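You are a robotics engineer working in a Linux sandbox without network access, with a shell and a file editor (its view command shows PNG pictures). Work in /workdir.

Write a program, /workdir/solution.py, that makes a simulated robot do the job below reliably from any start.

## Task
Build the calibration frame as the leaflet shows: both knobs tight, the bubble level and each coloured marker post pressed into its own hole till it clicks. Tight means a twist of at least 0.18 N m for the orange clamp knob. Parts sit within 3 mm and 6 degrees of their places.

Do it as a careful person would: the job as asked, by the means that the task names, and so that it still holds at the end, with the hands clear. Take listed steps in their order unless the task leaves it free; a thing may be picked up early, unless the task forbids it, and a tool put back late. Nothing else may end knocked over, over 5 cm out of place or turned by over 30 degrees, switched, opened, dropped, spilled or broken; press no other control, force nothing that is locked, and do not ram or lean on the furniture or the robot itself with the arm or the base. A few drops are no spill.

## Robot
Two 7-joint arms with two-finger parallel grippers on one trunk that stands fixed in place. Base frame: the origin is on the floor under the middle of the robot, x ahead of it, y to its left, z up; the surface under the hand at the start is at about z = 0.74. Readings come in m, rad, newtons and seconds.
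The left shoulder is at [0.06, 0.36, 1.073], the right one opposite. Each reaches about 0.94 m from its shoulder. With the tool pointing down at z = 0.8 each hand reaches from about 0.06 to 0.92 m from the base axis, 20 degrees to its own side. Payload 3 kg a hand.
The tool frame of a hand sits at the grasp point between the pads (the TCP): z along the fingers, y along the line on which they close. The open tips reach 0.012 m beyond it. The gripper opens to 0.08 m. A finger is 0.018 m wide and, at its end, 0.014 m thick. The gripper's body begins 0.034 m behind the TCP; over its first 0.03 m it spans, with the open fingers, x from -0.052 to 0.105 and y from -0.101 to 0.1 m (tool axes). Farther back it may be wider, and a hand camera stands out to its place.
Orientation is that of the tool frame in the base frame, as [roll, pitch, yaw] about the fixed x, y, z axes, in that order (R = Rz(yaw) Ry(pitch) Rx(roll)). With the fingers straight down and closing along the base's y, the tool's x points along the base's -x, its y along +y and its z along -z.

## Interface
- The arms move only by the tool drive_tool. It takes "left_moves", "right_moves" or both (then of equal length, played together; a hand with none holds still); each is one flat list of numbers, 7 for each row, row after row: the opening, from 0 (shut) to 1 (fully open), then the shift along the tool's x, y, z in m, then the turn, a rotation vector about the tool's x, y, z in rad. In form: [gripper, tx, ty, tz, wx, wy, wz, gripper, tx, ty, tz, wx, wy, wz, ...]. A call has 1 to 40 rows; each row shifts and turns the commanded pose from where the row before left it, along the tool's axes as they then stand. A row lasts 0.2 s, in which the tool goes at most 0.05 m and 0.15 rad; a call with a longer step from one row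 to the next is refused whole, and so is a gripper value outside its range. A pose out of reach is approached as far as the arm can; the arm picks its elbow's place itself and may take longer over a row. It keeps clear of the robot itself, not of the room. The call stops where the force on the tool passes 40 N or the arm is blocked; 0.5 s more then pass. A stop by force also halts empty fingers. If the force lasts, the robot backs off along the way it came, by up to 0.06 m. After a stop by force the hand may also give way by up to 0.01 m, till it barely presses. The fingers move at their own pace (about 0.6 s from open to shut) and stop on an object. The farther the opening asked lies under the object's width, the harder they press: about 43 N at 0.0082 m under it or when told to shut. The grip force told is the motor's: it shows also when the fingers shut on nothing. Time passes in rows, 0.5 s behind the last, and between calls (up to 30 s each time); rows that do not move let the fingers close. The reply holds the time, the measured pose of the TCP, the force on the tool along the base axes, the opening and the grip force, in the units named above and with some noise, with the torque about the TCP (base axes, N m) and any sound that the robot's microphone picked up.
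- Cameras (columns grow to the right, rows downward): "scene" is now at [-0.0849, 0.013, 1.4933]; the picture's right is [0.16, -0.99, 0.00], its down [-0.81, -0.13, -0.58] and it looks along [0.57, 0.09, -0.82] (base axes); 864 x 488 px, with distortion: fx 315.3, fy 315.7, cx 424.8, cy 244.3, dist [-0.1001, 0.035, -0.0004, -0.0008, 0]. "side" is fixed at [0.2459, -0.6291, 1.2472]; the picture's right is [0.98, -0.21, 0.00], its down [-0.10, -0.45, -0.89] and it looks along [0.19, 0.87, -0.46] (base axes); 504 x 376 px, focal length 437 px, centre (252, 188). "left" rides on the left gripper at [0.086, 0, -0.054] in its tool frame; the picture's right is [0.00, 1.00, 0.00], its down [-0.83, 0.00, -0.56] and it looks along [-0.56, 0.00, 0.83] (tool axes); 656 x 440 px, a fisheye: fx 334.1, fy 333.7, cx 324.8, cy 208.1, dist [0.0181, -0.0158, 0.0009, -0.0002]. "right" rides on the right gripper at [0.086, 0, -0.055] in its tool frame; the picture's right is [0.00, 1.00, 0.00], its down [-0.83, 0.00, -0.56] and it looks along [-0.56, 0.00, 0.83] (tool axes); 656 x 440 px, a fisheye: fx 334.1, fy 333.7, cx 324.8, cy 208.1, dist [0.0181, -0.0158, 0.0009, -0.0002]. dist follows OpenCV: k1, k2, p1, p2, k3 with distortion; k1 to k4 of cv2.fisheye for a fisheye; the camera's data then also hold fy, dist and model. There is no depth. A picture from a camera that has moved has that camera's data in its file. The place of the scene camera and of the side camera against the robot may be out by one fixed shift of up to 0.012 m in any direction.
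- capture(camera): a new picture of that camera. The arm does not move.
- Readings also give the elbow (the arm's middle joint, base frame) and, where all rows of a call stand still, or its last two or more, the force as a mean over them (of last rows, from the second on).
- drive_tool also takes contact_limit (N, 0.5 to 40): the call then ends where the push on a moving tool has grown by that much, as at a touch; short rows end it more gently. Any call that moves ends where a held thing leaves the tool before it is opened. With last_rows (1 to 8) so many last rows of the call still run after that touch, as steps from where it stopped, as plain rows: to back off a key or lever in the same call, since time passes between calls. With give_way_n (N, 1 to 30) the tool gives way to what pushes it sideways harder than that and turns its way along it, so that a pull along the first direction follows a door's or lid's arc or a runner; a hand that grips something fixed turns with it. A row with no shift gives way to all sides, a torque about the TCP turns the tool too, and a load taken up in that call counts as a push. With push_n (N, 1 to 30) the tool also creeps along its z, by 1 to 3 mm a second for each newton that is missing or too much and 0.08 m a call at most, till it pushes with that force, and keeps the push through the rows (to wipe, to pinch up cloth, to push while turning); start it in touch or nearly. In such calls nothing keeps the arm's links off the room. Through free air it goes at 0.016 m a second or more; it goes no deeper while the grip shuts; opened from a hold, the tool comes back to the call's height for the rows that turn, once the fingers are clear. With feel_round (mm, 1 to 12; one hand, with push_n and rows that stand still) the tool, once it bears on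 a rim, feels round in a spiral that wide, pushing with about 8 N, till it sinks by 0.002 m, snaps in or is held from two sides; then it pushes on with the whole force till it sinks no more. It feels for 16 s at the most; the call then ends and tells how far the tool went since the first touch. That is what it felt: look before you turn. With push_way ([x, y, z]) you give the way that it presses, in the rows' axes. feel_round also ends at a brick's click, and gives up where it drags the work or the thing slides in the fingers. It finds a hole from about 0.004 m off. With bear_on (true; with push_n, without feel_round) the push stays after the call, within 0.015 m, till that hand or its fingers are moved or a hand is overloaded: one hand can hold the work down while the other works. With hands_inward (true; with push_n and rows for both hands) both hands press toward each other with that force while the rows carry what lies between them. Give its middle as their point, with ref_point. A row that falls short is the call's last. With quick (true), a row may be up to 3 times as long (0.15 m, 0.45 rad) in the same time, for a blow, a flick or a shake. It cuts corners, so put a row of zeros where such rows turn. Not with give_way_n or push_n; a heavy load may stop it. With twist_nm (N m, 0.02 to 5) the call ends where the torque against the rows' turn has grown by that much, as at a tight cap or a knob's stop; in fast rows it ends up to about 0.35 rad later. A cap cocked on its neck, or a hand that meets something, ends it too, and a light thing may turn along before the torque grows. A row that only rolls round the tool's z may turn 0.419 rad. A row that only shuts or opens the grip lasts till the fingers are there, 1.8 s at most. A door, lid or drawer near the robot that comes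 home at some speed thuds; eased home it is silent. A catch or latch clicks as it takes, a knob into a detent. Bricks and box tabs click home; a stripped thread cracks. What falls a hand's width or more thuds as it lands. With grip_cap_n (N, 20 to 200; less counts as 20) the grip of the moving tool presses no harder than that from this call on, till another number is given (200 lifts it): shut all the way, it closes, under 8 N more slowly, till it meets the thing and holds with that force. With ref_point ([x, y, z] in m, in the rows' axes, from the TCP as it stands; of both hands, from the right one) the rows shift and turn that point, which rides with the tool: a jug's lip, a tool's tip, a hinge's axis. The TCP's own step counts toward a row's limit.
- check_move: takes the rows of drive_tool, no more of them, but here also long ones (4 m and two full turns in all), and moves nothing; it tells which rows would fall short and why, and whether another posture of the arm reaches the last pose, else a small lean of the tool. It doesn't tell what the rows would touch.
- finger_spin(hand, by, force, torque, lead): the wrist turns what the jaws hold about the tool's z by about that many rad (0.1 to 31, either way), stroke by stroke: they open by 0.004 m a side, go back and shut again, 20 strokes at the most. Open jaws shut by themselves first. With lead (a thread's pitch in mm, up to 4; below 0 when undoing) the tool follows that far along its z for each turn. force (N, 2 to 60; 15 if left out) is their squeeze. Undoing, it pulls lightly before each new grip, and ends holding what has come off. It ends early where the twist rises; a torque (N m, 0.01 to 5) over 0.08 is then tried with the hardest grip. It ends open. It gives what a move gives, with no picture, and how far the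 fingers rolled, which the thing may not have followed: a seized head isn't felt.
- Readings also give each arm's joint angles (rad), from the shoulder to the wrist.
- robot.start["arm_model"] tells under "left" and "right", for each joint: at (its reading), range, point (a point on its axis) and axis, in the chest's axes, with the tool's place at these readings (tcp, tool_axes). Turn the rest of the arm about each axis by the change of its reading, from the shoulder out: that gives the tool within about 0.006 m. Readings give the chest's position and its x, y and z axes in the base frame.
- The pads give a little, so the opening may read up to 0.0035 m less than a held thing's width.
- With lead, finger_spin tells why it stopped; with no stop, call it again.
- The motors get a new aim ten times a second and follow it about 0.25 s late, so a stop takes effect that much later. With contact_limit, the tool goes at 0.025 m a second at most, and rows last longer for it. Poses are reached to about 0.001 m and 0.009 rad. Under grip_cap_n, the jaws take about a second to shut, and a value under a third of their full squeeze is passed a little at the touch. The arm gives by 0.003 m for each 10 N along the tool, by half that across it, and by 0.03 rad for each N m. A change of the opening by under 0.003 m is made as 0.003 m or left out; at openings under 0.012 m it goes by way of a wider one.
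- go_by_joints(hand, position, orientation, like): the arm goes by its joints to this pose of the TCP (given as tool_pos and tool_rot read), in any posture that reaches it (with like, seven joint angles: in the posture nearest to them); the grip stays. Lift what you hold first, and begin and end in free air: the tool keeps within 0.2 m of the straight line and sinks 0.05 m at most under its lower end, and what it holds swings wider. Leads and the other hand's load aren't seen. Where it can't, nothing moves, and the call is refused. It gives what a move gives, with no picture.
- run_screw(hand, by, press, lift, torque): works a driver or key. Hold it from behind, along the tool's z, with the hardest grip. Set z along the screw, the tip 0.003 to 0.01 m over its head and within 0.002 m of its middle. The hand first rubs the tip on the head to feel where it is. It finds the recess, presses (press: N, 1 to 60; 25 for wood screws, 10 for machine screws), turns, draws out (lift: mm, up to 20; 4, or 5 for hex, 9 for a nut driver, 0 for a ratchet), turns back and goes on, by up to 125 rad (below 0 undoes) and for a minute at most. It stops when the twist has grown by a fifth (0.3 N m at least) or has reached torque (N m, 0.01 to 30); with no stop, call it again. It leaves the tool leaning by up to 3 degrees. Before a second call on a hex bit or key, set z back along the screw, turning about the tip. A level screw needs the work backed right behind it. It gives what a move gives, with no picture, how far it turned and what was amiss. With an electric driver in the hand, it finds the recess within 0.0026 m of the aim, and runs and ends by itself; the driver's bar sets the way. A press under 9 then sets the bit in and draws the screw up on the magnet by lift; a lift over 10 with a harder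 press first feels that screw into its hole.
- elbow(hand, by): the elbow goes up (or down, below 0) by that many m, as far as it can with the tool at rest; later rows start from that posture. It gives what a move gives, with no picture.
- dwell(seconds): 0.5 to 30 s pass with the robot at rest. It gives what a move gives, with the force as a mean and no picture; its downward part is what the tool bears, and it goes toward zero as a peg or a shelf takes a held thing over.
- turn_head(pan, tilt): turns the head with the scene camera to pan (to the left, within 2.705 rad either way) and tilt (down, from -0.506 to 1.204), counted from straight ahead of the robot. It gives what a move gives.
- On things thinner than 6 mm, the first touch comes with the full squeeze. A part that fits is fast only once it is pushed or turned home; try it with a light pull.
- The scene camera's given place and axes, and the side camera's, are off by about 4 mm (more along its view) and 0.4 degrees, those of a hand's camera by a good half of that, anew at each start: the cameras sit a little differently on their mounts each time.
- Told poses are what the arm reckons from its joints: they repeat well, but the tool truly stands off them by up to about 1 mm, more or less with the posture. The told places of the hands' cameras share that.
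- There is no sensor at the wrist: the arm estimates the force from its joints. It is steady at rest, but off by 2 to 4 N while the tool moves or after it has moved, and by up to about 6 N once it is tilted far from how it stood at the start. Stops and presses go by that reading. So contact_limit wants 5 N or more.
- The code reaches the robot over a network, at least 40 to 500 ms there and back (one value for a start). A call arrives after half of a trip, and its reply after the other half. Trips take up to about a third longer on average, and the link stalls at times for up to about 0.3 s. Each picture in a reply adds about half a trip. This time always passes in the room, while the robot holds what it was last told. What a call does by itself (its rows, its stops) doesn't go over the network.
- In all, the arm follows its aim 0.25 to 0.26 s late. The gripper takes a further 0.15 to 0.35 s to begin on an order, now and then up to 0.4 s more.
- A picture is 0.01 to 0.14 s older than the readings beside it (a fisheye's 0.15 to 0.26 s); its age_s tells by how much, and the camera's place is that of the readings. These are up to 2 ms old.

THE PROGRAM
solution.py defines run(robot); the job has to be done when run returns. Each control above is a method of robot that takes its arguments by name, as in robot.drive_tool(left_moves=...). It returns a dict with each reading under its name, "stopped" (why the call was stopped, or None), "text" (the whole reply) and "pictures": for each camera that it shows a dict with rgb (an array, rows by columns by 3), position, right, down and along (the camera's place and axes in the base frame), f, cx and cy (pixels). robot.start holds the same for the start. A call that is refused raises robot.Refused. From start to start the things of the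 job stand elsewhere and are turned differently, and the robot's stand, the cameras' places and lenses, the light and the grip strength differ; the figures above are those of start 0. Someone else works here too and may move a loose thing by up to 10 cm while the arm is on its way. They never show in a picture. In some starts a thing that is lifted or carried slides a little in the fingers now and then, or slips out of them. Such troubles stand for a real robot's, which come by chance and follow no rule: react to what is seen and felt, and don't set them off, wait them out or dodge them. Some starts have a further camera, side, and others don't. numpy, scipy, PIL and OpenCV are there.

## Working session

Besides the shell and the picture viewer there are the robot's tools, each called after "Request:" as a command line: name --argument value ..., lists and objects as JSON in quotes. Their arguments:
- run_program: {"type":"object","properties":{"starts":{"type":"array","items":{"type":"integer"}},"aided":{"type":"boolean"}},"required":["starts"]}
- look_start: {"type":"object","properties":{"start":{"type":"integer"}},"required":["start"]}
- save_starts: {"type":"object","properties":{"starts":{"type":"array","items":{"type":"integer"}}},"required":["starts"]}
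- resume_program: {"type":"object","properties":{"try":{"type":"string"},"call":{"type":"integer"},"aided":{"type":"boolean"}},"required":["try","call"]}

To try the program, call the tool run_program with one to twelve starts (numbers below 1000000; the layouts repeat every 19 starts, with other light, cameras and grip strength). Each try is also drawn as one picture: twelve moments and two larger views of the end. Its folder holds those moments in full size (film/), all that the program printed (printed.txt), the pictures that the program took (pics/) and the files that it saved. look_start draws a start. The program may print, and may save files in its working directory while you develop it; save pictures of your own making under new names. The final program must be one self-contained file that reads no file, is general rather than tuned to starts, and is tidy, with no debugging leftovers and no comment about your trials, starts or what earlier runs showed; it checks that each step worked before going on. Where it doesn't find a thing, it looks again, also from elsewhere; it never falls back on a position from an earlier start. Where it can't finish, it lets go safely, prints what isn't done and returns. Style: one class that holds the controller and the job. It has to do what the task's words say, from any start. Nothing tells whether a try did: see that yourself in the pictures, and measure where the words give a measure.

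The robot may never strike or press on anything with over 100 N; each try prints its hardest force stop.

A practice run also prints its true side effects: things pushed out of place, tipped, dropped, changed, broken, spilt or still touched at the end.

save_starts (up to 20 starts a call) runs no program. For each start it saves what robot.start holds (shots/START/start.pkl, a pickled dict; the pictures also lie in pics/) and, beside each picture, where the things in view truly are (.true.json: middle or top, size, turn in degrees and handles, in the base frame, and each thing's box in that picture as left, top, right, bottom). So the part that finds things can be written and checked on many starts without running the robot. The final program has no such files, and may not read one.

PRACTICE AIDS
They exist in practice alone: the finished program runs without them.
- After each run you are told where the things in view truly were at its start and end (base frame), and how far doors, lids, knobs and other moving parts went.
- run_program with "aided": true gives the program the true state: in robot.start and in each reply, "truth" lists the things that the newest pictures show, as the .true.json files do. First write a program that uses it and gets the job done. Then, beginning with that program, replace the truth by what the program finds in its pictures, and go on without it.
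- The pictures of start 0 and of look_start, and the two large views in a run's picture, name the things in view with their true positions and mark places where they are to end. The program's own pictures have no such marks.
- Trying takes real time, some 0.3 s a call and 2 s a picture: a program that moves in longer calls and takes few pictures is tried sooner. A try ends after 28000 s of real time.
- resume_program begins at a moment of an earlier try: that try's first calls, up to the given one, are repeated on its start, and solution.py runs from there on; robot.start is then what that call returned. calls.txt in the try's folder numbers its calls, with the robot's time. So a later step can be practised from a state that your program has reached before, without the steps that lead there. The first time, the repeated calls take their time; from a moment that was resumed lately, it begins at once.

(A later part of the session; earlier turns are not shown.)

```bash
cd /workdir; cat dev/a_model.py
```

```text
"""Builds the calibration frame: corner piece, two arms, two knobs, bubble level and five posts.

The hand cameras find every part by fitting a model of it to their pictures. The corner piece is
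put where both arms can work on the whole frame, and the parts follow in the leaflet's order.
Lengths are in metres, angles in radians, and poses are 4 x 4 matrices.
"""
from collections import namedtuple
from contextlib import suppress
from functools import lru_cache
from itertools import product
from types import SimpleNamespace

import cv2
import numpy as np
from scipy.ndimage import distance_transform_edt, gaussian_filter1d
from scipy.spatial import cKDTree
from scipy.spatial.transform import Rotation

TABLE = 0.74
HANDS = ("left", "right")
SIDE = {"left": 1, "right": -1}
OTHER = {"left": "right", "right": "left"}
EX, EY, EZ = np.eye(3)
SAME = np.eye(4)
DOWN = np.diag([-1.0, 1.0, -1.0, 1.0])


def changed(record, **values):
    return SimpleNamespace(**vars(record) | values)


# ---------------------------------------------------------------- poses

def pose(place=(0, 0, 0), turn=(0, 0, 0)):
    """A pose from a place and either a rotation vector or a matrix of axes."""
    out = np.eye(4)
    turn = np.asarray(turn, float)
    out[:3, :3] = turn if turn.ndim == 2 else cv2.Rodrigues(turn)[0]
    out[:3, 3] = place
    return out


def flat(x, y, z, yaw=0.0):
    """Level poses; the arguments may be arrays."""
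    x, y, z, yaw = np.broadcast_arrays(x, y, z, yaw)
    out = np.tile(SAME, x.shape + (1, 1))
    out[..., 0, 0] = out[..., 1, 1] = np.cos(yaw)
    out[..., 0, 1], out[..., 1, 0] = -np.sin(yaw), np.sin(yaw)
    out[..., :3, 3] = np.stack([x, y, z], -1)
    return out


def inverse(frames):
    return np.linalg.inv(frames)


def moved(frames, shift):
    out = frames.copy()
    out[..., :3, 3] += shift
    return out


def carry(frames, points):
    """Points given in one or many frames, in the axes those frames are given in."""
    points = np.asarray(points, float)
    origins = frames[..., :3, 3] if points.ndim == 1 else frames[..., None, :3, 3]
    return points @ np.swapaxes(frames[..., :3, :3], -1, -2) + origins


def turn_of(frame):
    return Rotation.from_matrix(frame[:3, :3]).as_rotvec()


def yaw_of(frames):
    return np.arctan2(frames[..., 1, 0], frames[..., 0, 0])


def is_upright(frame):
    return frame[2, 2] > 0.7


def norm(vectors):
    return np.sqrt(np.square(vectors).sum(-1))


def unit(vectors):
    return vectors / (norm(vectors)[..., None] + 1e-12)


def wrap(angle):
    return (angle + np.pi) % (2 * np.pi) - np.pi


def ramp(value, zero, one):
    return np.clip((value - zero) / (one - zero), 0, 1)


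def grid(*axes):
    return np.stack(np.meshgrid(*axes, indexing="ij"), -1).reshape(-1, len(axes))


def spokes(count, first=0.0, last=2 * np.pi):
    angles = first + (np.arange(count) + 0.5) * (last - first) / count
    return np.stack([np.cos(angles), np.sin(angles), 0 * angles], 1)


# ---------------------------------------------------------------- solids

Solid = namedtuple("Solid", "kind centre half colour")
ROUND_AXES = {"box": 0, "rod": 2, "ball": 3}


def box(x, y, z, colour=None):
    limits = np.sort([x, y, z], axis=1)
    return Solid("box", limits.mean(1), np.diff(limits)[:, 0] / 2, colour)


def rod(radius, low, high, colour=None, x=0.0, y=0.0):
    half = np.array([radius, radius, (high - low) / 2])
    return Solid("rod", np.array([x, y, (low + high) / 2]), half, colour)


def ball(radius, z, colour=None):
    return Solid("ball", z * EZ, np.full(3, radius), colour)


def span(solid, eye, rays, grow):
    """Where the rays from the eye enter and leave the solid; they miss it if not near < far."""
    start, half, axes = eye - solid.centre, solid.half + grow, ROUND_AXES[solid.kind]
    rays = np.where(np.abs(rays) < 1e-9, 1e-9, rays)
    low, high = (-half - start) / rays, (half - start) / rays
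    near, far = np.minimum(low, high).max(-1), np.maximum(low, high).min(-1)
    if axes:
        rays, start = rays[..., :axes], start[:axes]
        a, b = (rays * rays).sum(-1), rays @ start
        root = np.sqrt(np.maximum(b * b - a * (start @ start - half[0] ** 2), 0))
        near, far = np.maximum(near, (-b - root) / a), np.minimum(far, (-b + root) / a)
    return near, far


def hidden(points, eye, blockers, grow=0.0015):
    """Which points lie behind one of the (pose, solids) blockers as seen from the eye."""
    out = np.zeros(points.shape[:-1], bool)
    for frame, solids in blockers:
        start, rays = (eye - frame[:3, 3]) @ frame[:3, :3], (points - eye) @ frame[:3, :3]
        for solid in solids:
            near, far = span(solid, start, rays, grow)
            out |= (near < far) & (near < 1) & (near > 0)
    return out


def distance(solid, points):
    """Distance of points from the solid, zero inside it."""
    offset = np.abs(points - solid.centre)
    if solid.kind == "ball":
        return np.maximum(norm(offset) - solid.half[0], 0)
    if solid.kind == "rod":
        offset = np.stack([norm(offset[..., :2]), offset[..., 2]], -1)
    return norm(np.maximum(offset - solid.half[-offset.shape[-1]:], 0))


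def skin(solid, pitch, grow=0.0):
    """Points on the surface of the solid."""
    half, axes = solid.half + grow, ROUND_AXES[solid.kind]
    points = grid(*(np.linspace(-h, h, int(2 * h / pitch) + 2) for h in half))
    points = points[np.isclose(np.abs(points), half).any(1)]
    if axes:
        points[:, :axes] = unit(points[:, :axes]) * np.abs(points[:, :axes]).max(1, keepdims=True)
    return points + solid.centre


# ---------------------------------------------------------------- the kit

Mark = namedtuple("Mark", "colour points along outward")
Probe = namedtuple("Probe", "colour points test")
Shape = namedtuple("Shape", "solids marks probes rests")

PLATE, SOCKET_TOP, BAR_TOP, STUD_TOP = 0.014, 0.022, 0.026, 0.037
DOWEL, STUD, BAR_START, BAR_HALF = 0.037, 0.069, 0.024, 0.013
HUB, WHEEL, KNOB_HEIGHT, LEVEL_HEIGHT = 0.004, 0.0274, 0.013, 0.020
PITCH, THREAD, TIGHT = 0.001, 0.006, 0.18
PIN, COLLAR, BALL = 0.0095, 0.026, 0.0095
RACK_TOP, RACK_HOLES = 0.014, 0.048 * np.arange(-2, 3)
ARMS = {"long arm": (0.245, 0.0), "short arm": (0.175, np.pi / 2)}
KNOBS = {"first knob": "long arm", "second knob": "short arm"}
POSTS = {"green post": ("short arm", 0.118, 0.058), "red post": ("short arm", 0.158, 0.093),
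         "yellow post": ("long arm", 0.175, 0.070), "white post": ("long arm", 0.125, 0.081),
         "blue post": ("long arm", 0.228, 0.106)}
STEPS = (("long arm",), ("short arm",), tuple(KNOBS), ("level",), ("green post", "red post"),
         ("yellow post", "blue post", "white post"))
PARTS = sum(STEPS, ())
LEAFLETS = ("leaflet", "other leaflet")


def circle(colour, centre, radius, directions, side=1):
    """A level arc with the colour inside it, or outside it if side is -1."""
    return Mark(colour, centre + radius * directions, np.cross(EZ, directions), side * directions)


def line(colour, start, end, outward):
    """A straight edge with the colour on the side away from outward."""
    start, end = np.array(start, float), np.array(end, float)
    count = int(np.clip(norm(end - start) / 0.003, 3, 30))
    points = start + np.linspace(0.06, 0.94, count)[:, None] * (end - start)
    return Mark(colour, points, np.tile(unit(end - start), (count, 1)), np.tile(outward, (count, 1)))


def outline(colour, corners, z):
    corners = np.array([(x, y, z) for x, y in corners])
    return [line(colour, a, b, np.cross(unit(b - a), EZ)) for a, b in zip(corners, np.roll(corners, -1, 0))]


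def patch(colour, points):
    """Points that have to show the colour."""
    return Probe(colour, np.array(points, float)[:, None], "has")


def halo(colour, marks, every, gap):
    """Places beside the edges that must not show the colour both at their top and on the table."""
    points = np.vstack([(mark.points + gap * mark.outward)[every // 3::every] for mark in marks])
    return Probe(colour, np.stack([points, points * (1, 1, 0)], 1), "lacks")


def colour_of(post):
    return post.split()[0]


def by_ball(post):
    """Whether a post's stem is too short for the pads."""
    return POSTS[post][2] < 0.066


def corner_shape():
    solids = [box((-0.025, 0.086), (-0.025, 0.025), (0, PLATE)), box((-0.025, 0.025), (0.025, 0.086), (0, PLATE)),
              box((0.025, 0.0375), (0.025, 0.0375), (0, PLATE)), rod(0.0185, PLATE, SOCKET_TOP)]
    for x, y in np.eye(2):
        solids += [rod(0.003, PLATE, SOCKET_TOP, None, x * DOWEL, y * DOWEL),
                   rod(0.003, PLATE, STUD_TOP, None, x * STUD, y * STUD)]
    marks = outline("grey", [(-0.025, -0.025), (0.086, -0.025), (0.086, 0.025), (0.05, 0.025),
                             (0.025, 0.05), (0.025, 0.086), (-0.025, 0.086)], PLATE)
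    leg = grid((0.019, 0.05, 0.08, -0.019), (0.019, -0.019), [PLATE])
    probes = [patch("grey", np.vstack([leg, leg[2:6, [1, 0, 2]]])), halo("grey", marks, 8, 0.006)]
    return Shape(solids, marks, probes, [SAME])


def arm_shape(name):
    end, wide = ARMS[name][0], (-BAR_HALF, BAR_HALF)
    solids = [box((BAR_START, end), wide, (PLATE, BAR_TOP), "black"),
              box((0.089, 0.101), wide, (0, PLATE)), box((end - 0.013, end - 0.001), wide, (0, PLATE))]
    marks, rings = [], []
    for post, (arm, x, _) in POSTS.items():
        if arm == name:
            centre = np.array([x, 0, BAR_TOP])
            ends = np.vstack([spokes(8, -0.8, 0.8), -spokes(8, -0.8, 0.8)])
            marks += [circle("bright", centre, 0.0084, spokes(28), -1), circle("bright", centre, 0.0107, ends)]
            rings.append(patch(colour_of(post), centre + 0.0095 * spokes(6)))
    bar = grid(np.roll(np.linspace(BAR_START + 0.006, end - 0.004, 7), -2), (-0.007, 0.007), [0.02])
    sides = outline("black", [(BAR_START, -BAR_HALF), (end, -BAR_HALF), (end, BAR_HALF), (BAR_START, BAR_HALF)], BAR_TOP)
    rests = [SAME] + [pose(BAR_HALF * EZ, roll * EX) for roll in (-np.pi / 2, np.pi / 2)]
    return Shape(solids, marks, [patch("black", bar), halo("black", sides, 5, 0.006)] + rings, rests)


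def post_shape(name):
    length, colour = POSTS[name][2], colour_of(name)
    solids = [rod(0.0073, PIN, COLLAR, colour), rod(0.004, COLLAR, length - 2 * BALL + 0.001, colour),
              ball(BALL, length - BALL, "grey"), rod(0.0028, 0, PIN)]
    body = np.r_[0.018, 0.013, 0.023, np.linspace(0.03, length - 0.024, 3)]
    around = 0.016 * spokes(6) + (COLLAR + length - 2 * BALL) / 2 * EZ
    probes = [patch(colour, body[:, None] * EZ), patch("grey", (length - BALL) * EZ + 0.005 * spokes(4)),
              Probe(colour.replace("white", "grey"), around[:, None], "lacks")]
    slope = (BALL - 0.0073) / (length - BALL - PIN)
    return Shape(solids, [], probes, [pose((0.0073 - slope * PIN) * EZ, (np.pi / 2 - slope) * EY)])


def knob_shape():
    top = KNOB_HEIGHT * EZ
    probes = [patch("orange", top + 0.009 * spokes(8)), halo("orange", [circle("", top, WHEEL / 2, spokes(8))], 1, 0.005)]
    solids = [rod(WHEEL / 2, HUB, KNOB_HEIGHT, "orange"), rod(0.009, 0, HUB)]
    return Shape(solids, [circle("black", top, 0.0031, spokes(12))], probes, [SAME])


def level_shape():
    vial = circle("lime", LEVEL_HEIGHT * EZ, 0.0105, spokes(36))
    probes = [patch("lime", LEVEL_HEIGHT * EZ + 0.007 * spokes(8)), halo("lime", [vial], 4, 0.005)]
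    return Shape([rod(0.013, 0, LEVEL_HEIGHT)], [vial], probes, [SAME])


def rack_shape():
    sides = outline("wood", [(-0.128, -0.019), (0.128, -0.019), (0.128, 0.019), (-0.128, 0.019)], RACK_TOP)
    probes = [patch("wood", grid((0.024, -0.122, -0.072, 0.072, 0.122), (-0.012, 0.012), [RACK_TOP])),
              halo("wood", sides, 6, 0.006)]
    return Shape([box((-0.128, 0.128), (-0.019, 0.019), (0, RACK_TOP), "wood")], [], probes, [SAME])


def leaflet_shape():
    """The sheet stands along z of its own frame and rests leaning back."""
    marks = [line("grey", (0, y, 0), (0, y + 0.14, 0), -EZ) for y in (-0.21, -0.07, 0.07)]
    marks += [line("grey", (0, y, 0), (0, y, 0.12), np.sign(y) * EY) for y in (-0.21, 0.21)]
    foot = grid([0], np.roll(np.linspace(-0.2, 0.2, 11), 6), [0.01])
    flank = grid([0], (-0.2, 0.2), (0.01, 0.04, 0.07))
    before = foot - (0.007, 0, 0.02)
    probes = [Probe("grey", np.stack([foot, before], 1), "step"), patch("table", before),
              Probe("grey", np.stack([flank, flank * (1, 1.11, 1)], 1), "step")]
    return Shape([box((0, 0.004), (-0.21, 0.21), (0, 0.33))], marks, probes, [pose(turn=0.61 * EY)])


def pads_shape():
    """The edges of the dark pads of a wide open hand, in the tool's frame turned upside down."""
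    marks = []
    for side in (-1, 1):
        flip = np.array([1, side, 1])
        for start, end, outward in (((-0.009, 0.0491, 0.004), (-0.009, 0.049, -0.008), EY),
                                    ((0.007, 0.0483, 0.0052), (-0.006, 0.0483, 0.0052), EY),
                                    ((-0.009, 0.043, -0.0095), (-0.009, 0.048, -0.0095), -EZ)):
            marks.append(line("dark", flip * start, flip * end, flip * outward))
    return Shape([], marks, [], [])


SHAPES = {"corner": corner_shape(), "level": level_shape(), "rack": rack_shape(), "pads": pads_shape(),
          **{name: arm_shape(name) for name in ARMS}, **{name: knob_shape() for name in KNOBS},
          **{name: post_shape(name) for name in POSTS}, **{name: leaflet_shape() for name in LEAFLETS}}


@lru_cache(None)
def cloud(name, pitch=0.005):
    return np.vstack([skin(solid, pitch) for solid in SHAPES[name].solids])


@lru_cache(None)
def middle_of(name):
    return cloud(name).mean(0) if name in ARMS or name == "corner" else cloud(name).mean(0) * EZ


def base_of(name):
    """The part that this one is fitted to."""
    return POSTS[name][0] if name in POSTS else "corner"


def seat_of(name):
    """Where a part belongs, in the frame of the part it is fitted to."""
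    if name in ARMS:
        return flat(0, 0, 0, ARMS[name][1])
    if name in POSTS:
        return pose((POSTS[name][1], 0, BAR_TOP - PIN))
    if name in KNOBS:
        return seat_of(KNOBS[name]) @ pose((STUD, 0, BAR_TOP))
    return pose(PLATE * EZ)


def assembled(corner, names=PARTS):
    """The poses of the corner piece and of these parts once they are fitted."""
    poses = {"corner": corner}
    for name in PARTS:
        poses[name] = poses[base_of(name)] @ seat_of(name)
    return {name: poses[name] for name in ("corner", *names)}


PAD = 0.0035 * EZ


def finger_solids(opening):
    solids = []
    for side in (-1, 1):
        gap = side * opening / 2
        solids += [box((-0.009, 0.009), (gap, gap + side * 0.014), (-0.005, 0.012)),
                   box((-0.01, 0.01), (gap + side * 0.008, gap + side * 0.021), (-0.015, -0.005)),
                   box((-0.011, 0.011), (gap + side * 0.011, gap + side * 0.027), (-0.034, -0.015))]
    return solids


PALM = [box((-0.021, 0.021), (-0.104, 0.104), (-0.05, -0.034)), box((-0.031, 0.031), (-0.104, 0.104), (-0.125, -0.05)),
        box((-0.053, -0.02), (-0.019, 0.019), (-0.083, -0.043)), box((-0.047, 0.047), (-0.09, 0.09), (-0.165, -0.105)),
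        rod(0.055, -0.3, -0.165)]
CAMERA = [box((0.07, 0.112), (-0.017, 0.017), (-0.082, -0.046)), box((0.025, 0.08), (-0.006, 0.006), (-0.098, -0.066))]
```

```bash
cd /workdir; cat dev/b_vision.py
```

```text
# ---------------------------------------------------------------- pictures

FOUND, EXPECTED = 0.48, 0.27

# What falls off across the edge of a thing of this colour.
EDGES = {
    "bright": lambda r, g, b, level: np.maximum.reduce([r, g, b]) * (3 * level + 0.06),
    "black": lambda r, g, b, level: -level,
    "dark": lambda r, g, b, level: -np.sqrt(level),
    "grey": lambda r, g, b, level: 2 * (b - r),
    "white": lambda r, g, b, level: 2 * (b - r) + 1.5 * np.minimum(level, 0.3),
    "red": lambda r, g, b, level: 2 * (r - g),
    "orange": lambda r, g, b, level: 2 * (r - b),
    "wood": lambda r, g, b, level: 2 * (r - b),
    "yellow": lambda r, g, b, level: -6 * b,
    "lime": lambda r, g, b, level: 2 * (g - b),
    "green": lambda r, g, b, level: 3 * (g - r),
    "blue": lambda r, g, b, level: 2 * (b - r)}

# From 0 to 1, how much a tone looks like this colour.
COLOURS = {
    "table": lambda r, g, b, level: ramp(abs(b - r + 0.045) + abs(g - 1 / 3), 0.125, 0.09) * ramp(level, 0.12, 0.25),
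    "black": lambda r, g, b, level: ramp(level, 0.2, 0.08),
    "grey": lambda r, g, b, level: (ramp(b - r, 0.035, 0.08) * ramp(b, 0.65, 0.55) * ramp(g, 0.38, 0.34)
                                    * ramp(level, 0.08, 0.2)),
    "white": lambda *tone: np.maximum(COLOURS["grey"](*tone), 0.65 * COLOURS["table"](*tone)),
    "red": lambda r, g, b, level: ramp(r - g, 0.25, 0.45) * ramp(g, 0.22, 0.17),
    "orange": lambda r, g, b, level: (ramp(r - g, 0.12, 0.24) * ramp(g, 0.32, 0.29) * ramp(g, 0.13, 0.18)
                                      * ramp(level, 0.03, 0.07)),
    "wood": lambda r, g, b, level: ramp(r - b, 0.12, 0.2) * ramp(abs(g - 0.335), 0.06, 0.035),
    "yellow": lambda r, g, b, level: ramp(g - b, 0.15, 0.28) * ramp(r - g, 0, 0.05) * ramp(g, 0.355, 0.385),
    "lime": lambda r, g, b, level: (ramp(g - r, 0.02, 0.1) * ramp(r - b, -0.02, 0.04)
                                    * ramp(level + 2 * np.maximum(g - r - 0.1, 0), 0.25, 0.45)),
    "green": lambda r, g, b, level: ramp(g - r, 0.15, 0.3) * ramp(g - b, 0.08, 0.2) * ramp(r, 0.3, 0.25),
    "blue": lambda r, g, b, level: ramp(b - g, 0.18, 0.35)}


def project(view, points):
    """Pixels of base-frame points in a fisheye view."""
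    local = (points - view.eye[:3, 3]) @ view.eye[:3, :3]
    radius = norm(local[..., :2]) + 1e-12
    angle = np.arctan2(radius, local[..., 2])
    bent = angle * np.polyval(view.lens, np.minimum(angle * angle, 2))
    return local[..., :2] * (bent / radius)[..., None] * view.focal + view.middle


def rays_of(view, pixels):
    offset = (pixels - view.middle) / view.focal
    bent = angle = norm(offset) + 1e-12
    for _ in range(4):
        angle = bent / np.polyval(view.lens, angle * angle)
    rays = np.concatenate([offset * (np.sin(angle) / bent)[..., None], np.cos(angle)[..., None]], -1)
    return rays @ view.eye[:3, :3].T


def sample(image, pixels, how=cv2.INTER_LINEAR):
    places = pixels.astype(np.float32).reshape(len(pixels), -1, 2)
    return cv2.remap(image, places, None, how).reshape(pixels.shape[:-1] + image.shape[2:])


def tones(view, pixels, how=cv2.INTER_LINEAR):
    """The shares of red, green and blue and the brightness at the pixels, told against the table top."""
    light = np.maximum(np.moveaxis(sample(view.light, pixels, how), -1, 0), 0)
    level = (light[0] + light[1] + light[2]) / 3
    return *((light + 0.02) / (3 * level + 0.06)), level


def free_pixels(view, blockers):
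    """1 where the view reaches the table's level past the blockers, else 0."""
    rows, columns = view.size
    pixels = np.stack(np.meshgrid(np.arange(0, columns, 4), np.arange(0, rows, 4)), -1) + 1.5
    eye, rays = view.eye[:3, 3], rays_of(view, pixels)
    points = eye + rays * ((TABLE - eye[2]) / np.minimum(rays[..., 2], -0.05))[..., None]
    free = ~hidden(points, eye, blockers, 0.002) & (norm(pixels - view.middle) < 1.02 * view.focal[0])
    return cv2.resize(free.astype(np.float32), (columns, rows), interpolation=cv2.INTER_NEAREST)


def table_colour(pixels):
    """The commonest colour among the brighter pixels."""
    pixels = pixels[pixels.mean(1) >= 0.25 * np.percentile(pixels.mean(1), 90)] + 1e-4
    tint = np.log(pixels[:, ::2] / pixels[:, 1:2])
    middle = np.median(tint, 0)
    for reach in (0.25, 0.15, 0.1):
        gaps = norm(tint - middle)
        near = gaps <= max(reach, gaps.min())
        middle = np.median(tint[near], 0)
    return np.median(pixels[near], 0)


def eye_of(picture):
    return pose(picture["position"], np.stack([picture[key] for key in ("right", "down", "along")], 1))


def make_view(picture, fix, blockers, table=None):
    """A hand camera's picture with its geometry and with its colours told against the table top."""
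    view = SimpleNamespace(eye=eye_of(picture) @ fix, blockers=blockers, size=picture["rgb"].shape[:2],
                           focal=np.array([picture["f"], picture["fy"]]), lens=[*picture["dist"][::-1], 1.0],
                           middle=np.array([picture["cx"], picture["cy"]]) - 0.5)
    view.free = free_pixels(view, view.blockers)
    light = cv2.GaussianBlur((picture["rgb"].astype(np.float32) / 255) ** 2.2, (0, 0), 0.7)
    view.table = table_colour(light[::4, ::4][view.free[::4, ::4] > 0]) if table is None else table
    view.light = light / view.table
    return view


def solids_of(poses, without=None):
    return [(frame, SHAPES[name].solids) for name, frame in poses.items() if name != without]


def masked(views, poses):
    """The views without the pixels that these things cover."""
    return [changed(view, free=view.free * free_pixels(view, solids_of(poses))) for view in views]


# ---------------------------------------------------------------- searching by colour

def shown(views, probe, frames, blockers=()):
    """The share of a probe's visible points that look as they should, for each of the frames."""
    count, heights = probe.points.shape[:2]
    points = carry(frames, probe.points.reshape(-1, 3)).reshape(-1, count, heights, 3)
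    total = weight = 0
    for view in views:
        pixels = project(view, points)
        if probe.test == "step":
            value = ramp(EDGES[probe.colour](*tones(view, pixels)) @ (1, -1), 0.03, 0.09)
        else:
            value = COLOURS[probe.colour](*tones(view, pixels)).min(-1)
        free = (sample(view.free, pixels) * ~hidden(points, view.eye[:3, 3], blockers, 0.001)).min(-1)
        total = total + (free * (1 - value if probe.test == "lacks" else value)).sum(-1)
        weight = weight + free.sum(-1)
    return (total + (0.06 if probe.test == "lacks" else 0.03) * count) / (weight + 0.12 * count)


def likeness(views, name, frames, others=None):
    """From 0 to 1, how well the part's colours match the pictures at each of the frames."""
    blockers = solids_of(others or {}, name)
    body, second, *rest = (shown(views, probe, frames, blockers) for probe in SHAPES[name].probes)
    if name in ARMS:
        return body * second * (0.6 + 0.4 * np.mean(rest, 0))
    return body * np.prod([second, *rest], 0) ** (1 / (1 + len(rest)))


def search(views, name, cells, count=3):
    """The likeliest resting poses of a thing among the table's cells, best first."""
    shape, found = SHAPES[name], []
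    key = shape.probes[0]._replace(points=shape.probes[0].points[:1])
    size = norm(np.ptp(cloud(name), axis=0))
    pitch = np.clip(size / 20, 0.005, 0.015)
    yaws = np.arange(0, 2 * np.pi, min(3 * pitch / size, 0.26))
    if name in KNOBS or name == "level":
        yaws = np.zeros(1)
    elif name in LEAFLETS:
        yaws = np.linspace(-0.7, 0.7, 15)
    for rest in shape.rests:
        rest = moved(rest, -carry(rest, key.points[0, 0]) * (1, 1, 0))

        def frames(states):
            return flat(states[:, 0], states[:, 1], TABLE, states[:, 2]) @ rest

        heat = np.concatenate([shown(views, key, frames(part)) for part in np.array_split(cells * (1, 1, 0), 4)])
        seeds = cells[np.argsort(-heat)[:np.count_nonzero(heat > 0.3)], :2]
        seeds = seeds[np.sort(np.unique(np.round(seeds / pitch), axis=0, return_index=True)[1])[:500]]
        if not len(seeds):
            continue
        states = np.c_[np.repeat(seeds, len(yaws), 0), np.tile(yaws, len(seeds))]
        scores = likeness(views[::1 + (len(states) * len(views) > 40000)], name, frames(states))
        for _ in range(2 * count):
            state = states[scores.argmax()]
            scores[(norm(states[:, :2] - state[:2]) < 3 * pitch) & (np.abs(wrap(states[:, 2] - state[2])) < 0.5)] = -1
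            for step in pitch * np.array([1, 0.7, 0.5, 0.3, 0.15]):
                tries = state + grid(*[(0, -step, step)] * 3) * (1, 1, 2 / size * (len(yaws) > 1))
                values = likeness(views, name, frames(tries))
                state = tries[values.argmax()]
            found.append((values.max(), frames(state[None])[0]))
    return [frame for _, frame in sorted(found, key=lambda entry: -entry[0])[:count]]


# ---------------------------------------------------------------- fitting edges

def silhouette(solid, eye):
    """The outline of one solid as seen from the eye, all in the frame of its part."""
    sight, half, marks = eye - solid.centre, solid.half, []
    if solid.kind == "ball":
        axis, slant = unit(sight), min(half[0] / norm(sight), 1)
        across = unit(np.cross(axis, np.eye(3)[np.abs(axis).argmin()]))
        ring = spokes(36) @ np.stack([across, np.cross(axis, across), axis])
        outward = ring * np.sqrt(1 - slant ** 2) + axis * slant
        return [Mark(solid.colour, solid.centre + half[0] * outward, np.cross(axis, ring), outward)]
    if solid.kind == "rod":
        facing = np.arctan2(sight[1], sight[0])
        wide = np.arccos(min(half[0] / (norm(sight[:2]) + 1e-9), 1))
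        for end in (-1, 1):
            limits = (wide, 2 * np.pi - wide) if end * sight[2] > half[2] else (-wide, wide)
            ring = spokes(int(np.ptp(limits) * 5) + 1, *np.add(limits, facing))
            rim = circle(solid.colour, solid.centre + end * half[2] * EZ, half[0], ring)
            marks.append(rim._replace(outward=unit(ring + end * EZ)))
            if wide > 0.3:
                outward = spokes(1, facing + end * wide, facing + end * wide)[0]
                middle = solid.centre + half[0] * outward
                marks.append(line(solid.colour, middle - half[2] * EZ, middle + half[2] * EZ, outward))
        return marks
    for axis, signs in product((0, 1), product((-1, 1), repeat=2)):
        others = [1 - axis, 2]
        if (sight[others] * signs > half[others]).sum() == 1:
            outward = np.zeros(3)
            outward[others] = signs
            middle, reach = solid.centre + outward * half, np.eye(3)[axis] * (half - 0.002)
            marks.append(line(solid.colour, middle - reach, middle + reach, unit(outward)))
    return marks


def visible_edges(name, eye):
    """The marks and outlines of a part that its own body neither hides nor backs."""
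    shape, marks = SHAPES[name], []
    for mark in shape.marks:
        if name in LEAFLETS or eye[2] > mark.points[0, 2]:
            above = [solid for solid in shape.solids if solid.centre[2] - solid.half[2] > mark.points[0, 2] - 1e-6]
            marks.append((mark, ~hidden(mark.points, eye, [(SAME, above if name == "corner" else [])])))
    for solid in shape.solids:
        for mark in silhouette(solid, eye) if solid.colour else []:
            keep = np.ones(len(mark.points), bool)
            for other in shape.solids:
                near, far = span(other, eye, mark.points - eye, 0.0008)
                contrasts = other.kind == "ball" and solid.colour != "white"
                keep &= (near >= far) | (other is solid) | (contrasts & (near > 1))
            marks.append((mark, keep))
    return [Mark(mark.colour, *(part[keep] for part in mark[1:])) for mark, keep in marks if keep.any()]


def find_edges(view, name, frame, reach, blockers):
    """Pairs each visible edge point of the part with the strongest step across it in the picture.

    Each row holds the point, its gap from the step in pixels, how that gap grows as the point
    moves, the step's strength and the number of its colour.
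    """
    rows, steps = [np.zeros((0, 9))], np.arange(-reach - 2, reach + 2.01, 0.5)
    for mark in visible_edges(name, carry(inverse(frame), view.eye[:3, 3])):
        points = carry(frame, mark.points)
        pixels, *shifted = project(view, points + 1e-4 * np.eye(4, 3, -1)[:, None])
        flow = np.stack([(other - pixels) / 1e-4 for other in shifted], -1)
        along, outward = ((flow @ (ways @ frame[:3, :3].T)[..., None])[..., 0] for ways in mark[2:])
        normals = unit(along)[:, ::-1] * (1, -1)
        normals *= np.sign((normals * outward).sum(1, keepdims=True))
        across = pixels[:, None] + steps[:, None] * normals[:, None]
        profile = EDGES[mark.colour](*tones(view, across, cv2.INTER_CUBIC))
        slope = -2 * gaussian_filter1d(profile, 1.5, axis=1, order=1)[:, 3:-3]
        best = (slope * (1 - 0.4 * (steps[3:-3] / reach) ** 2))[:, 1:-1].argmax(1) + 1
        before, top, after = (slope[np.arange(len(best)), best + k] for k in (-1, 0, 1))
        peak = np.clip(0.25 * (before - after) / np.minimum(before - 2 * top + after, -1e-9), -1, 1)
        strength = 0.7 * ramp(top, 0.008, 0.05) if mark.colour in ("grey", "white") else ramp(top, 0.008, 0.1)
        inside = (pixels > 4).all(1) & (pixels < np.array(view.size[::-1]) - 5).all(1)
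        inside &= norm(pixels - view.middle) < 1.02 * view.focal[0]
        rows.append(np.c_[points, -steps[3:-3][best] - peak, (normals[:, None] @ flow)[:, 0], strength,
                          np.full(len(best), list(EDGES).index(mark.colour))][inside])
    rows = np.vstack(rows)
    return rows[~hidden(rows[:, :3], view.eye[:3, 3], view.blockers + blockers)]


def motion_slopes(edges, centre):
    """How the edges' gaps grow with a shift of their part and with a turn of it about the centre."""
    return np.hstack([edges[:, 4:7], np.cross(edges[:, :3] - centre, edges[:, 4:7])])


def solve(edges, slopes, state, slack, reach):
    """One robust least-squares step; each colour's edges may also lie a little in or out."""
    kinds = edges[:, 8:] == np.unique(edges[:, 8])
    gaps, slopes = edges[:, 3] - slopes @ state, np.hstack([slopes, kinds])
    values, prior = np.r_[state, np.zeros(kinds.shape[1])], np.eye(slopes.shape[1]) / 0.4 ** 2
    prior[:len(state), :len(state)] = np.linalg.inv(slack)
    for scale in np.geomspace(reach, max(0.5, reach / 6), 6):
        weighted = slopes.T * edges[:, 7] / (1 + ((gaps + slopes @ values) / scale) ** 2)
        values = np.linalg.solve(weighted @ slopes + prior, -weighted @ gaps)
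    return values[:len(state)], (np.abs(gaps + slopes @ values) < 1.2) & (edges[:, 7] > 0.15)


def displaced(frame, centre, state):
    return pose(centre + state[:3], state[3:]) @ pose(-centre) @ frame


def spread(shifts, turns, axes=SAME[:3, :3]):
    """The covariance of a pose that may shift and turn by so much along and about the axes."""
    both = np.kron(np.eye(2), axes)
    return both @ np.diag(np.square([*shifts, *turns])) @ both.T


RESTING = spread((0.004, 0.004, 0.0002), (0.002, 0.002, 0.08))


def align(views, parts, others, slack=RESTING, centre=None, reaches=(10, 5, 3, 2)):
    """Moves the parts as one onto their edges; gives how well these match, up to 1, and the new poses."""
    if centre is None:
        centre = np.mean([carry(frame, middle_of(name)) for name, frame in parts.items()], 0)
    state, good, poses = np.zeros(6), [False], parts
    for reach in reaches:
        edges = np.vstack([find_edges(view, name, frame, reach, solids_of(others | poses, name))
                           for view in views for name, frame in poses.items()])
        if len(edges) < 12:
            break
        state, good = solve(edges, motion_slopes(edges, centre + state[:3]), state, slack, reach)
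        poses = {name: displaced(frame, centre, state) for name, frame in parts.items()}
    return 0.4 + 0.6 * ramp(np.mean(good), 0.1, 0.7), poses


def fit(views, parts, others, trust=0.0, **options):
    """Aligns the parts; gives a score up to 1 and their new poses. Edges alone can score as much as the trust."""
    match, poses = align(views, parts, others, **options)
    colours = max(likeness(views, name, frame[None], others | poses)[0] for name, frame in poses.items())
    return match * (trust + (1 - trust) * colours), poses


def held_fit(views, name, start, slack, centre):
    """The score and pose of a part in the fingers, which may show in front of them."""
    match, poses = align(views, {name: start}, {}, slack, centre, (7, 4, 2, 2))
    whole = [changed(view, free=np.ones_like(view.free)) for view in views]
    shares = [shown(whole, probe, poses[name][None], views[0].blockers)[0]
              for probe in SHAPES[name].probes if probe.test == "has"]
    return match ** 2 * (0.2 + 0.8 * np.mean(shares)), poses[name]


def find_held(views, name, tool, expected, play):
    """Looks for a held part that may have slid down in the pads or swung down about them."""
    across, along, pitch = play
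    slack, pad = spread((across, 0.0005, along), (0.005, pitch, 0.005), tool[:3, :3]), carry(tool, PAD)
    lever = np.cross(EZ, carry(expected, middle_of(name)) - pad) @ tool[:3, 1]
    swings = (0, 0.06, 0.12) if name in ARMS else np.arange(0, 1.1, 0.15) if abs(lever) > 0.008 else [0]
    fits = []
    for slide, swing in product((0, 0.004, 0.008), swings):
        start = displaced(expected, pad, np.r_[-slide * EZ, np.sign(lever) * swing * tool[:3, 1]])
        score, frame = held_fit(views, name, start, slack, pad)
        fits.append((score - 10 * slide - 0.05 * swing, frame))
    return max(fits, key=lambda entry: entry[0])


def find_standing(view, name, frame):
    """The score and pose of a held post whose pin stands on a bar, which settles how far away it is."""
    slack = spread((0.001, 0.0008, 0.0002), (0.008, 0.1 if by_ball(name) else 0.02, 0.001),
                   flat(0, 0, 0, yaw_of(view.tool))[:3, :3])
    for _ in range(2):
        start = moved(frame, (TABLE + BAR_TOP - frame[2, 3]) * EZ)
        score, frame = held_fit([view], name, start, slack, carry(view.tool, PAD))
    return score, frame


def best_fit(views, name, starts, others, **options):
    """The score and pose of the best among the fits from these starts."""
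    fits = [fit(views, {name: start}, others, **options) for start in starts]
    score, poses = max(fits, key=lambda entry: entry[0], default=(0, {}))
    return score, poses.get(name)


def find(views, name, cells, others):
    """The pose of a thing that rests among these cells, clear of the others, or None."""
    score, frame = best_fit(views, name, search(masked(views, others), name, cells), others)
    return frame if score > FOUND else None


def calibrate(views, poses):
    """The error of a hand camera's mount that makes its views agree on the hand's pads and on the resting parts."""
    names = list(poses)
    centres = [carry(poses[name], middle_of(name)) for name in names]
    slack = np.kron(np.eye(len(names) + 1), RESTING)
    slack[:6, :6] = spread((0.002, 0.002, 0.004), [0.005] * 3)
    state, eyes = np.zeros(len(slack)), [view.eye for view in views]
    for reach in (22, 12, 6, 4, 2, 2):
        found, slopes = [], []
        for view in views:
            pads = find_edges(changed(view, blockers=[]), "pads", view.tool @ DOWN, reach, [])
            for k, name in enumerate([None, *names] if reach < 10 else [None]):
                own, edges = slice(6 * k, 6 * k + 6), pads
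                if name:
                    frame = displaced(poses[name], centres[k - 1], state[own])
                    edges = find_edges(view, name, frame, reach, solids_of(poses, name))
                rows = np.zeros((len(edges), len(state)))
                rows[:, own] = motion_slopes(edges, centres[k - 1])
                rows[:, :6] = -motion_slopes(edges, view.eye[:3, 3]) @ np.kron(np.eye(2), view.eye[:3, :3])
                found.append(edges)
                slopes.append(rows)
        state, _ = solve(np.vstack(found), np.vstack(slopes), state, slack, reach)
        for view, eye in zip(views, eyes):
            view.eye = eye @ pose(state[:3], state[3:6])
    return pose(state[:3], state[3:6])


# ---------------------------------------------------------------- the table top

CELL, ORIGIN, EXTENT = 0.005, np.array([0.15, -0.85]), (200, 340)
CELLS = np.c_[ORIGIN + CELL * grid(*map(np.arange, EXTENT)), np.full(np.prod(EXTENT), TABLE)]


def bare_share(views):
    """For each cell, the share of the views that show bare table there; NaN where none shows it."""
    total = weight = 0
    for view in views:
        pixels = project(view, CELLS.reshape(*EXTENT, 3))
        free = sample(view.free, pixels)
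        total, weight = total + free * COLOURS["table"](*tones(view, pixels)), weight + free
    return total / np.where(weight > 0.5, weight, np.nan)


def opened(mask, size):
    return cv2.morphologyEx(mask.astype(np.uint8), cv2.MORPH_OPEN, np.ones((size, size)))


def table_depth(views):
    """How far each cell lies inside the table's outline."""
    contours, _ = cv2.findContours(opened(bare_share(views) > 0.7, 5), cv2.RETR_EXTERNAL, cv2.CHAIN_APPROX_SIMPLE)
    top = np.zeros(EXTENT, np.uint8)
    if contours:
        cv2.fillConvexPoly(top, cv2.convexHull(max(contours, key=cv2.contourArea)), 1)
    return CELL * distance_transform_edt(top)


def cell_of(points, pitch=CELL):
    index = np.rint((points[..., :2] - ORIGIN) / pitch).astype(int)
    return tuple(np.clip(index[..., axis], 0, round(EXTENT[axis] * CELL / pitch) - 1) for axis in (0, 1))


def distances(poses, above=0.0):
    """For each cell, how far it is from whatever of these things stands higher than so much."""
    empty = np.ones(EXTENT, bool)
    empty[0, 0] = False
    for name, frame in poses.items():
        points = carry(frame, cloud(name))
        empty[cell_of(points[points[:, 2] > TABLE + above])] = False
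    return CELL * distance_transform_edt(empty)


def seated_fit(views, name, seat, others):
    """The score and pose of a part on its seat; a knob may still be up on its thread."""
    slack, start = RESTING, seat
    if name in KNOBS:
        slack, start = spread((0.0007, 0.0007, 0.005), [0.005] * 3), moved(seat, THREAD / 2 * EZ)
    score, frame = best_fit(views, name, [start], others, slack=slack, reaches=(7, 4, 2))
    return score * (norm(carry(frame, middle_of(name)) - carry(start, middle_of(name))) < 0.007), frame


def find_corner(views, cells, others, placed):
    """The pose of the corner piece, or None. Once arms cover it, they lead the way to it."""
    clear, arms, fits = masked(views, others), [arm for arm in ARMS if arm in placed], [(FOUND, None)]
    starts = search(clear, "corner", cells)
    starts += [frame @ inverse(seat_of(arm)) for arm in arms for frame in search(clear, arm, cells) if is_upright(frame)]
    for start in starts:
        score, frame = best_fit(views, "corner", [start], others | assembled(start, placed))
        whole = others | assembled(frame, placed)
        if score > EXPECTED / 2:
            fits.append((score + sum(seated_fit(views, arm, whole[arm], whole)[0] for arm in arms), frame))
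    return max(fits, key=lambda entry: entry[0])[1]


def take_stock(views, placed):
    """Everything the views show: the things' poses, which placed parts are on their seats, the table and clutter."""
    poses, depth = {}, table_depth(views)
    cells = CELLS[(depth.ravel() > 0) & (CELLS[:, 0] < 1.0) & (CELLS[:, 1] > -0.62)]
    scene = SimpleNamespace(poses=poses, fitted=[], depth=depth)

    def note(name, frame):
        if frame is not None:
            poses[name] = frame

    for name in LEAFLETS:
        note(name, find(views, name, CELLS[np.abs(CELLS[:, 0] - 0.8) < 0.22], poses))
        if name in poses:
            x, y, _ = carry(inverse(poses[name] @ inverse(SHAPES[name].rests[0])), cells).T
            cells = cells[(x < 0) | (np.abs(y) > 0.22)]
    note("rack", find(views, "rack", cells, poses))
    note("corner", find_corner(views, cells, poses, placed))
    for name in PARTS:
        if name in placed and base_of(name) in ("corner", *scene.fitted) and "corner" in poses:
            expected = assembled(poses["corner"], placed) | poses
            score, frame = seated_fit(views, name, poses[base_of(name)] @ seat_of(name), expected)
            if score > EXPECTED:
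                poses[name] = frame
                scene.fitted.append(name)
    for name in POSTS:
        if name not in poses and "rack" in poses:
            holes = [poses["rack"] @ pose((x, 0, RACK_TOP - PIN)) for x in RACK_HOLES]
            score, frame = best_fit(views, name, holes, poses, reaches=(4, 2))
            note(name, frame if score > EXPECTED else None)
    for name in PARTS:
        note(name, None if name in poses else find(views, name, cells, poses))
    strange = (bare_share(masked(views, poses)) < 0.3) & (depth > 0.02) & (distances(poses) > 0.025)
    scene.clutter = opened(strange, 3)
    return scene
```

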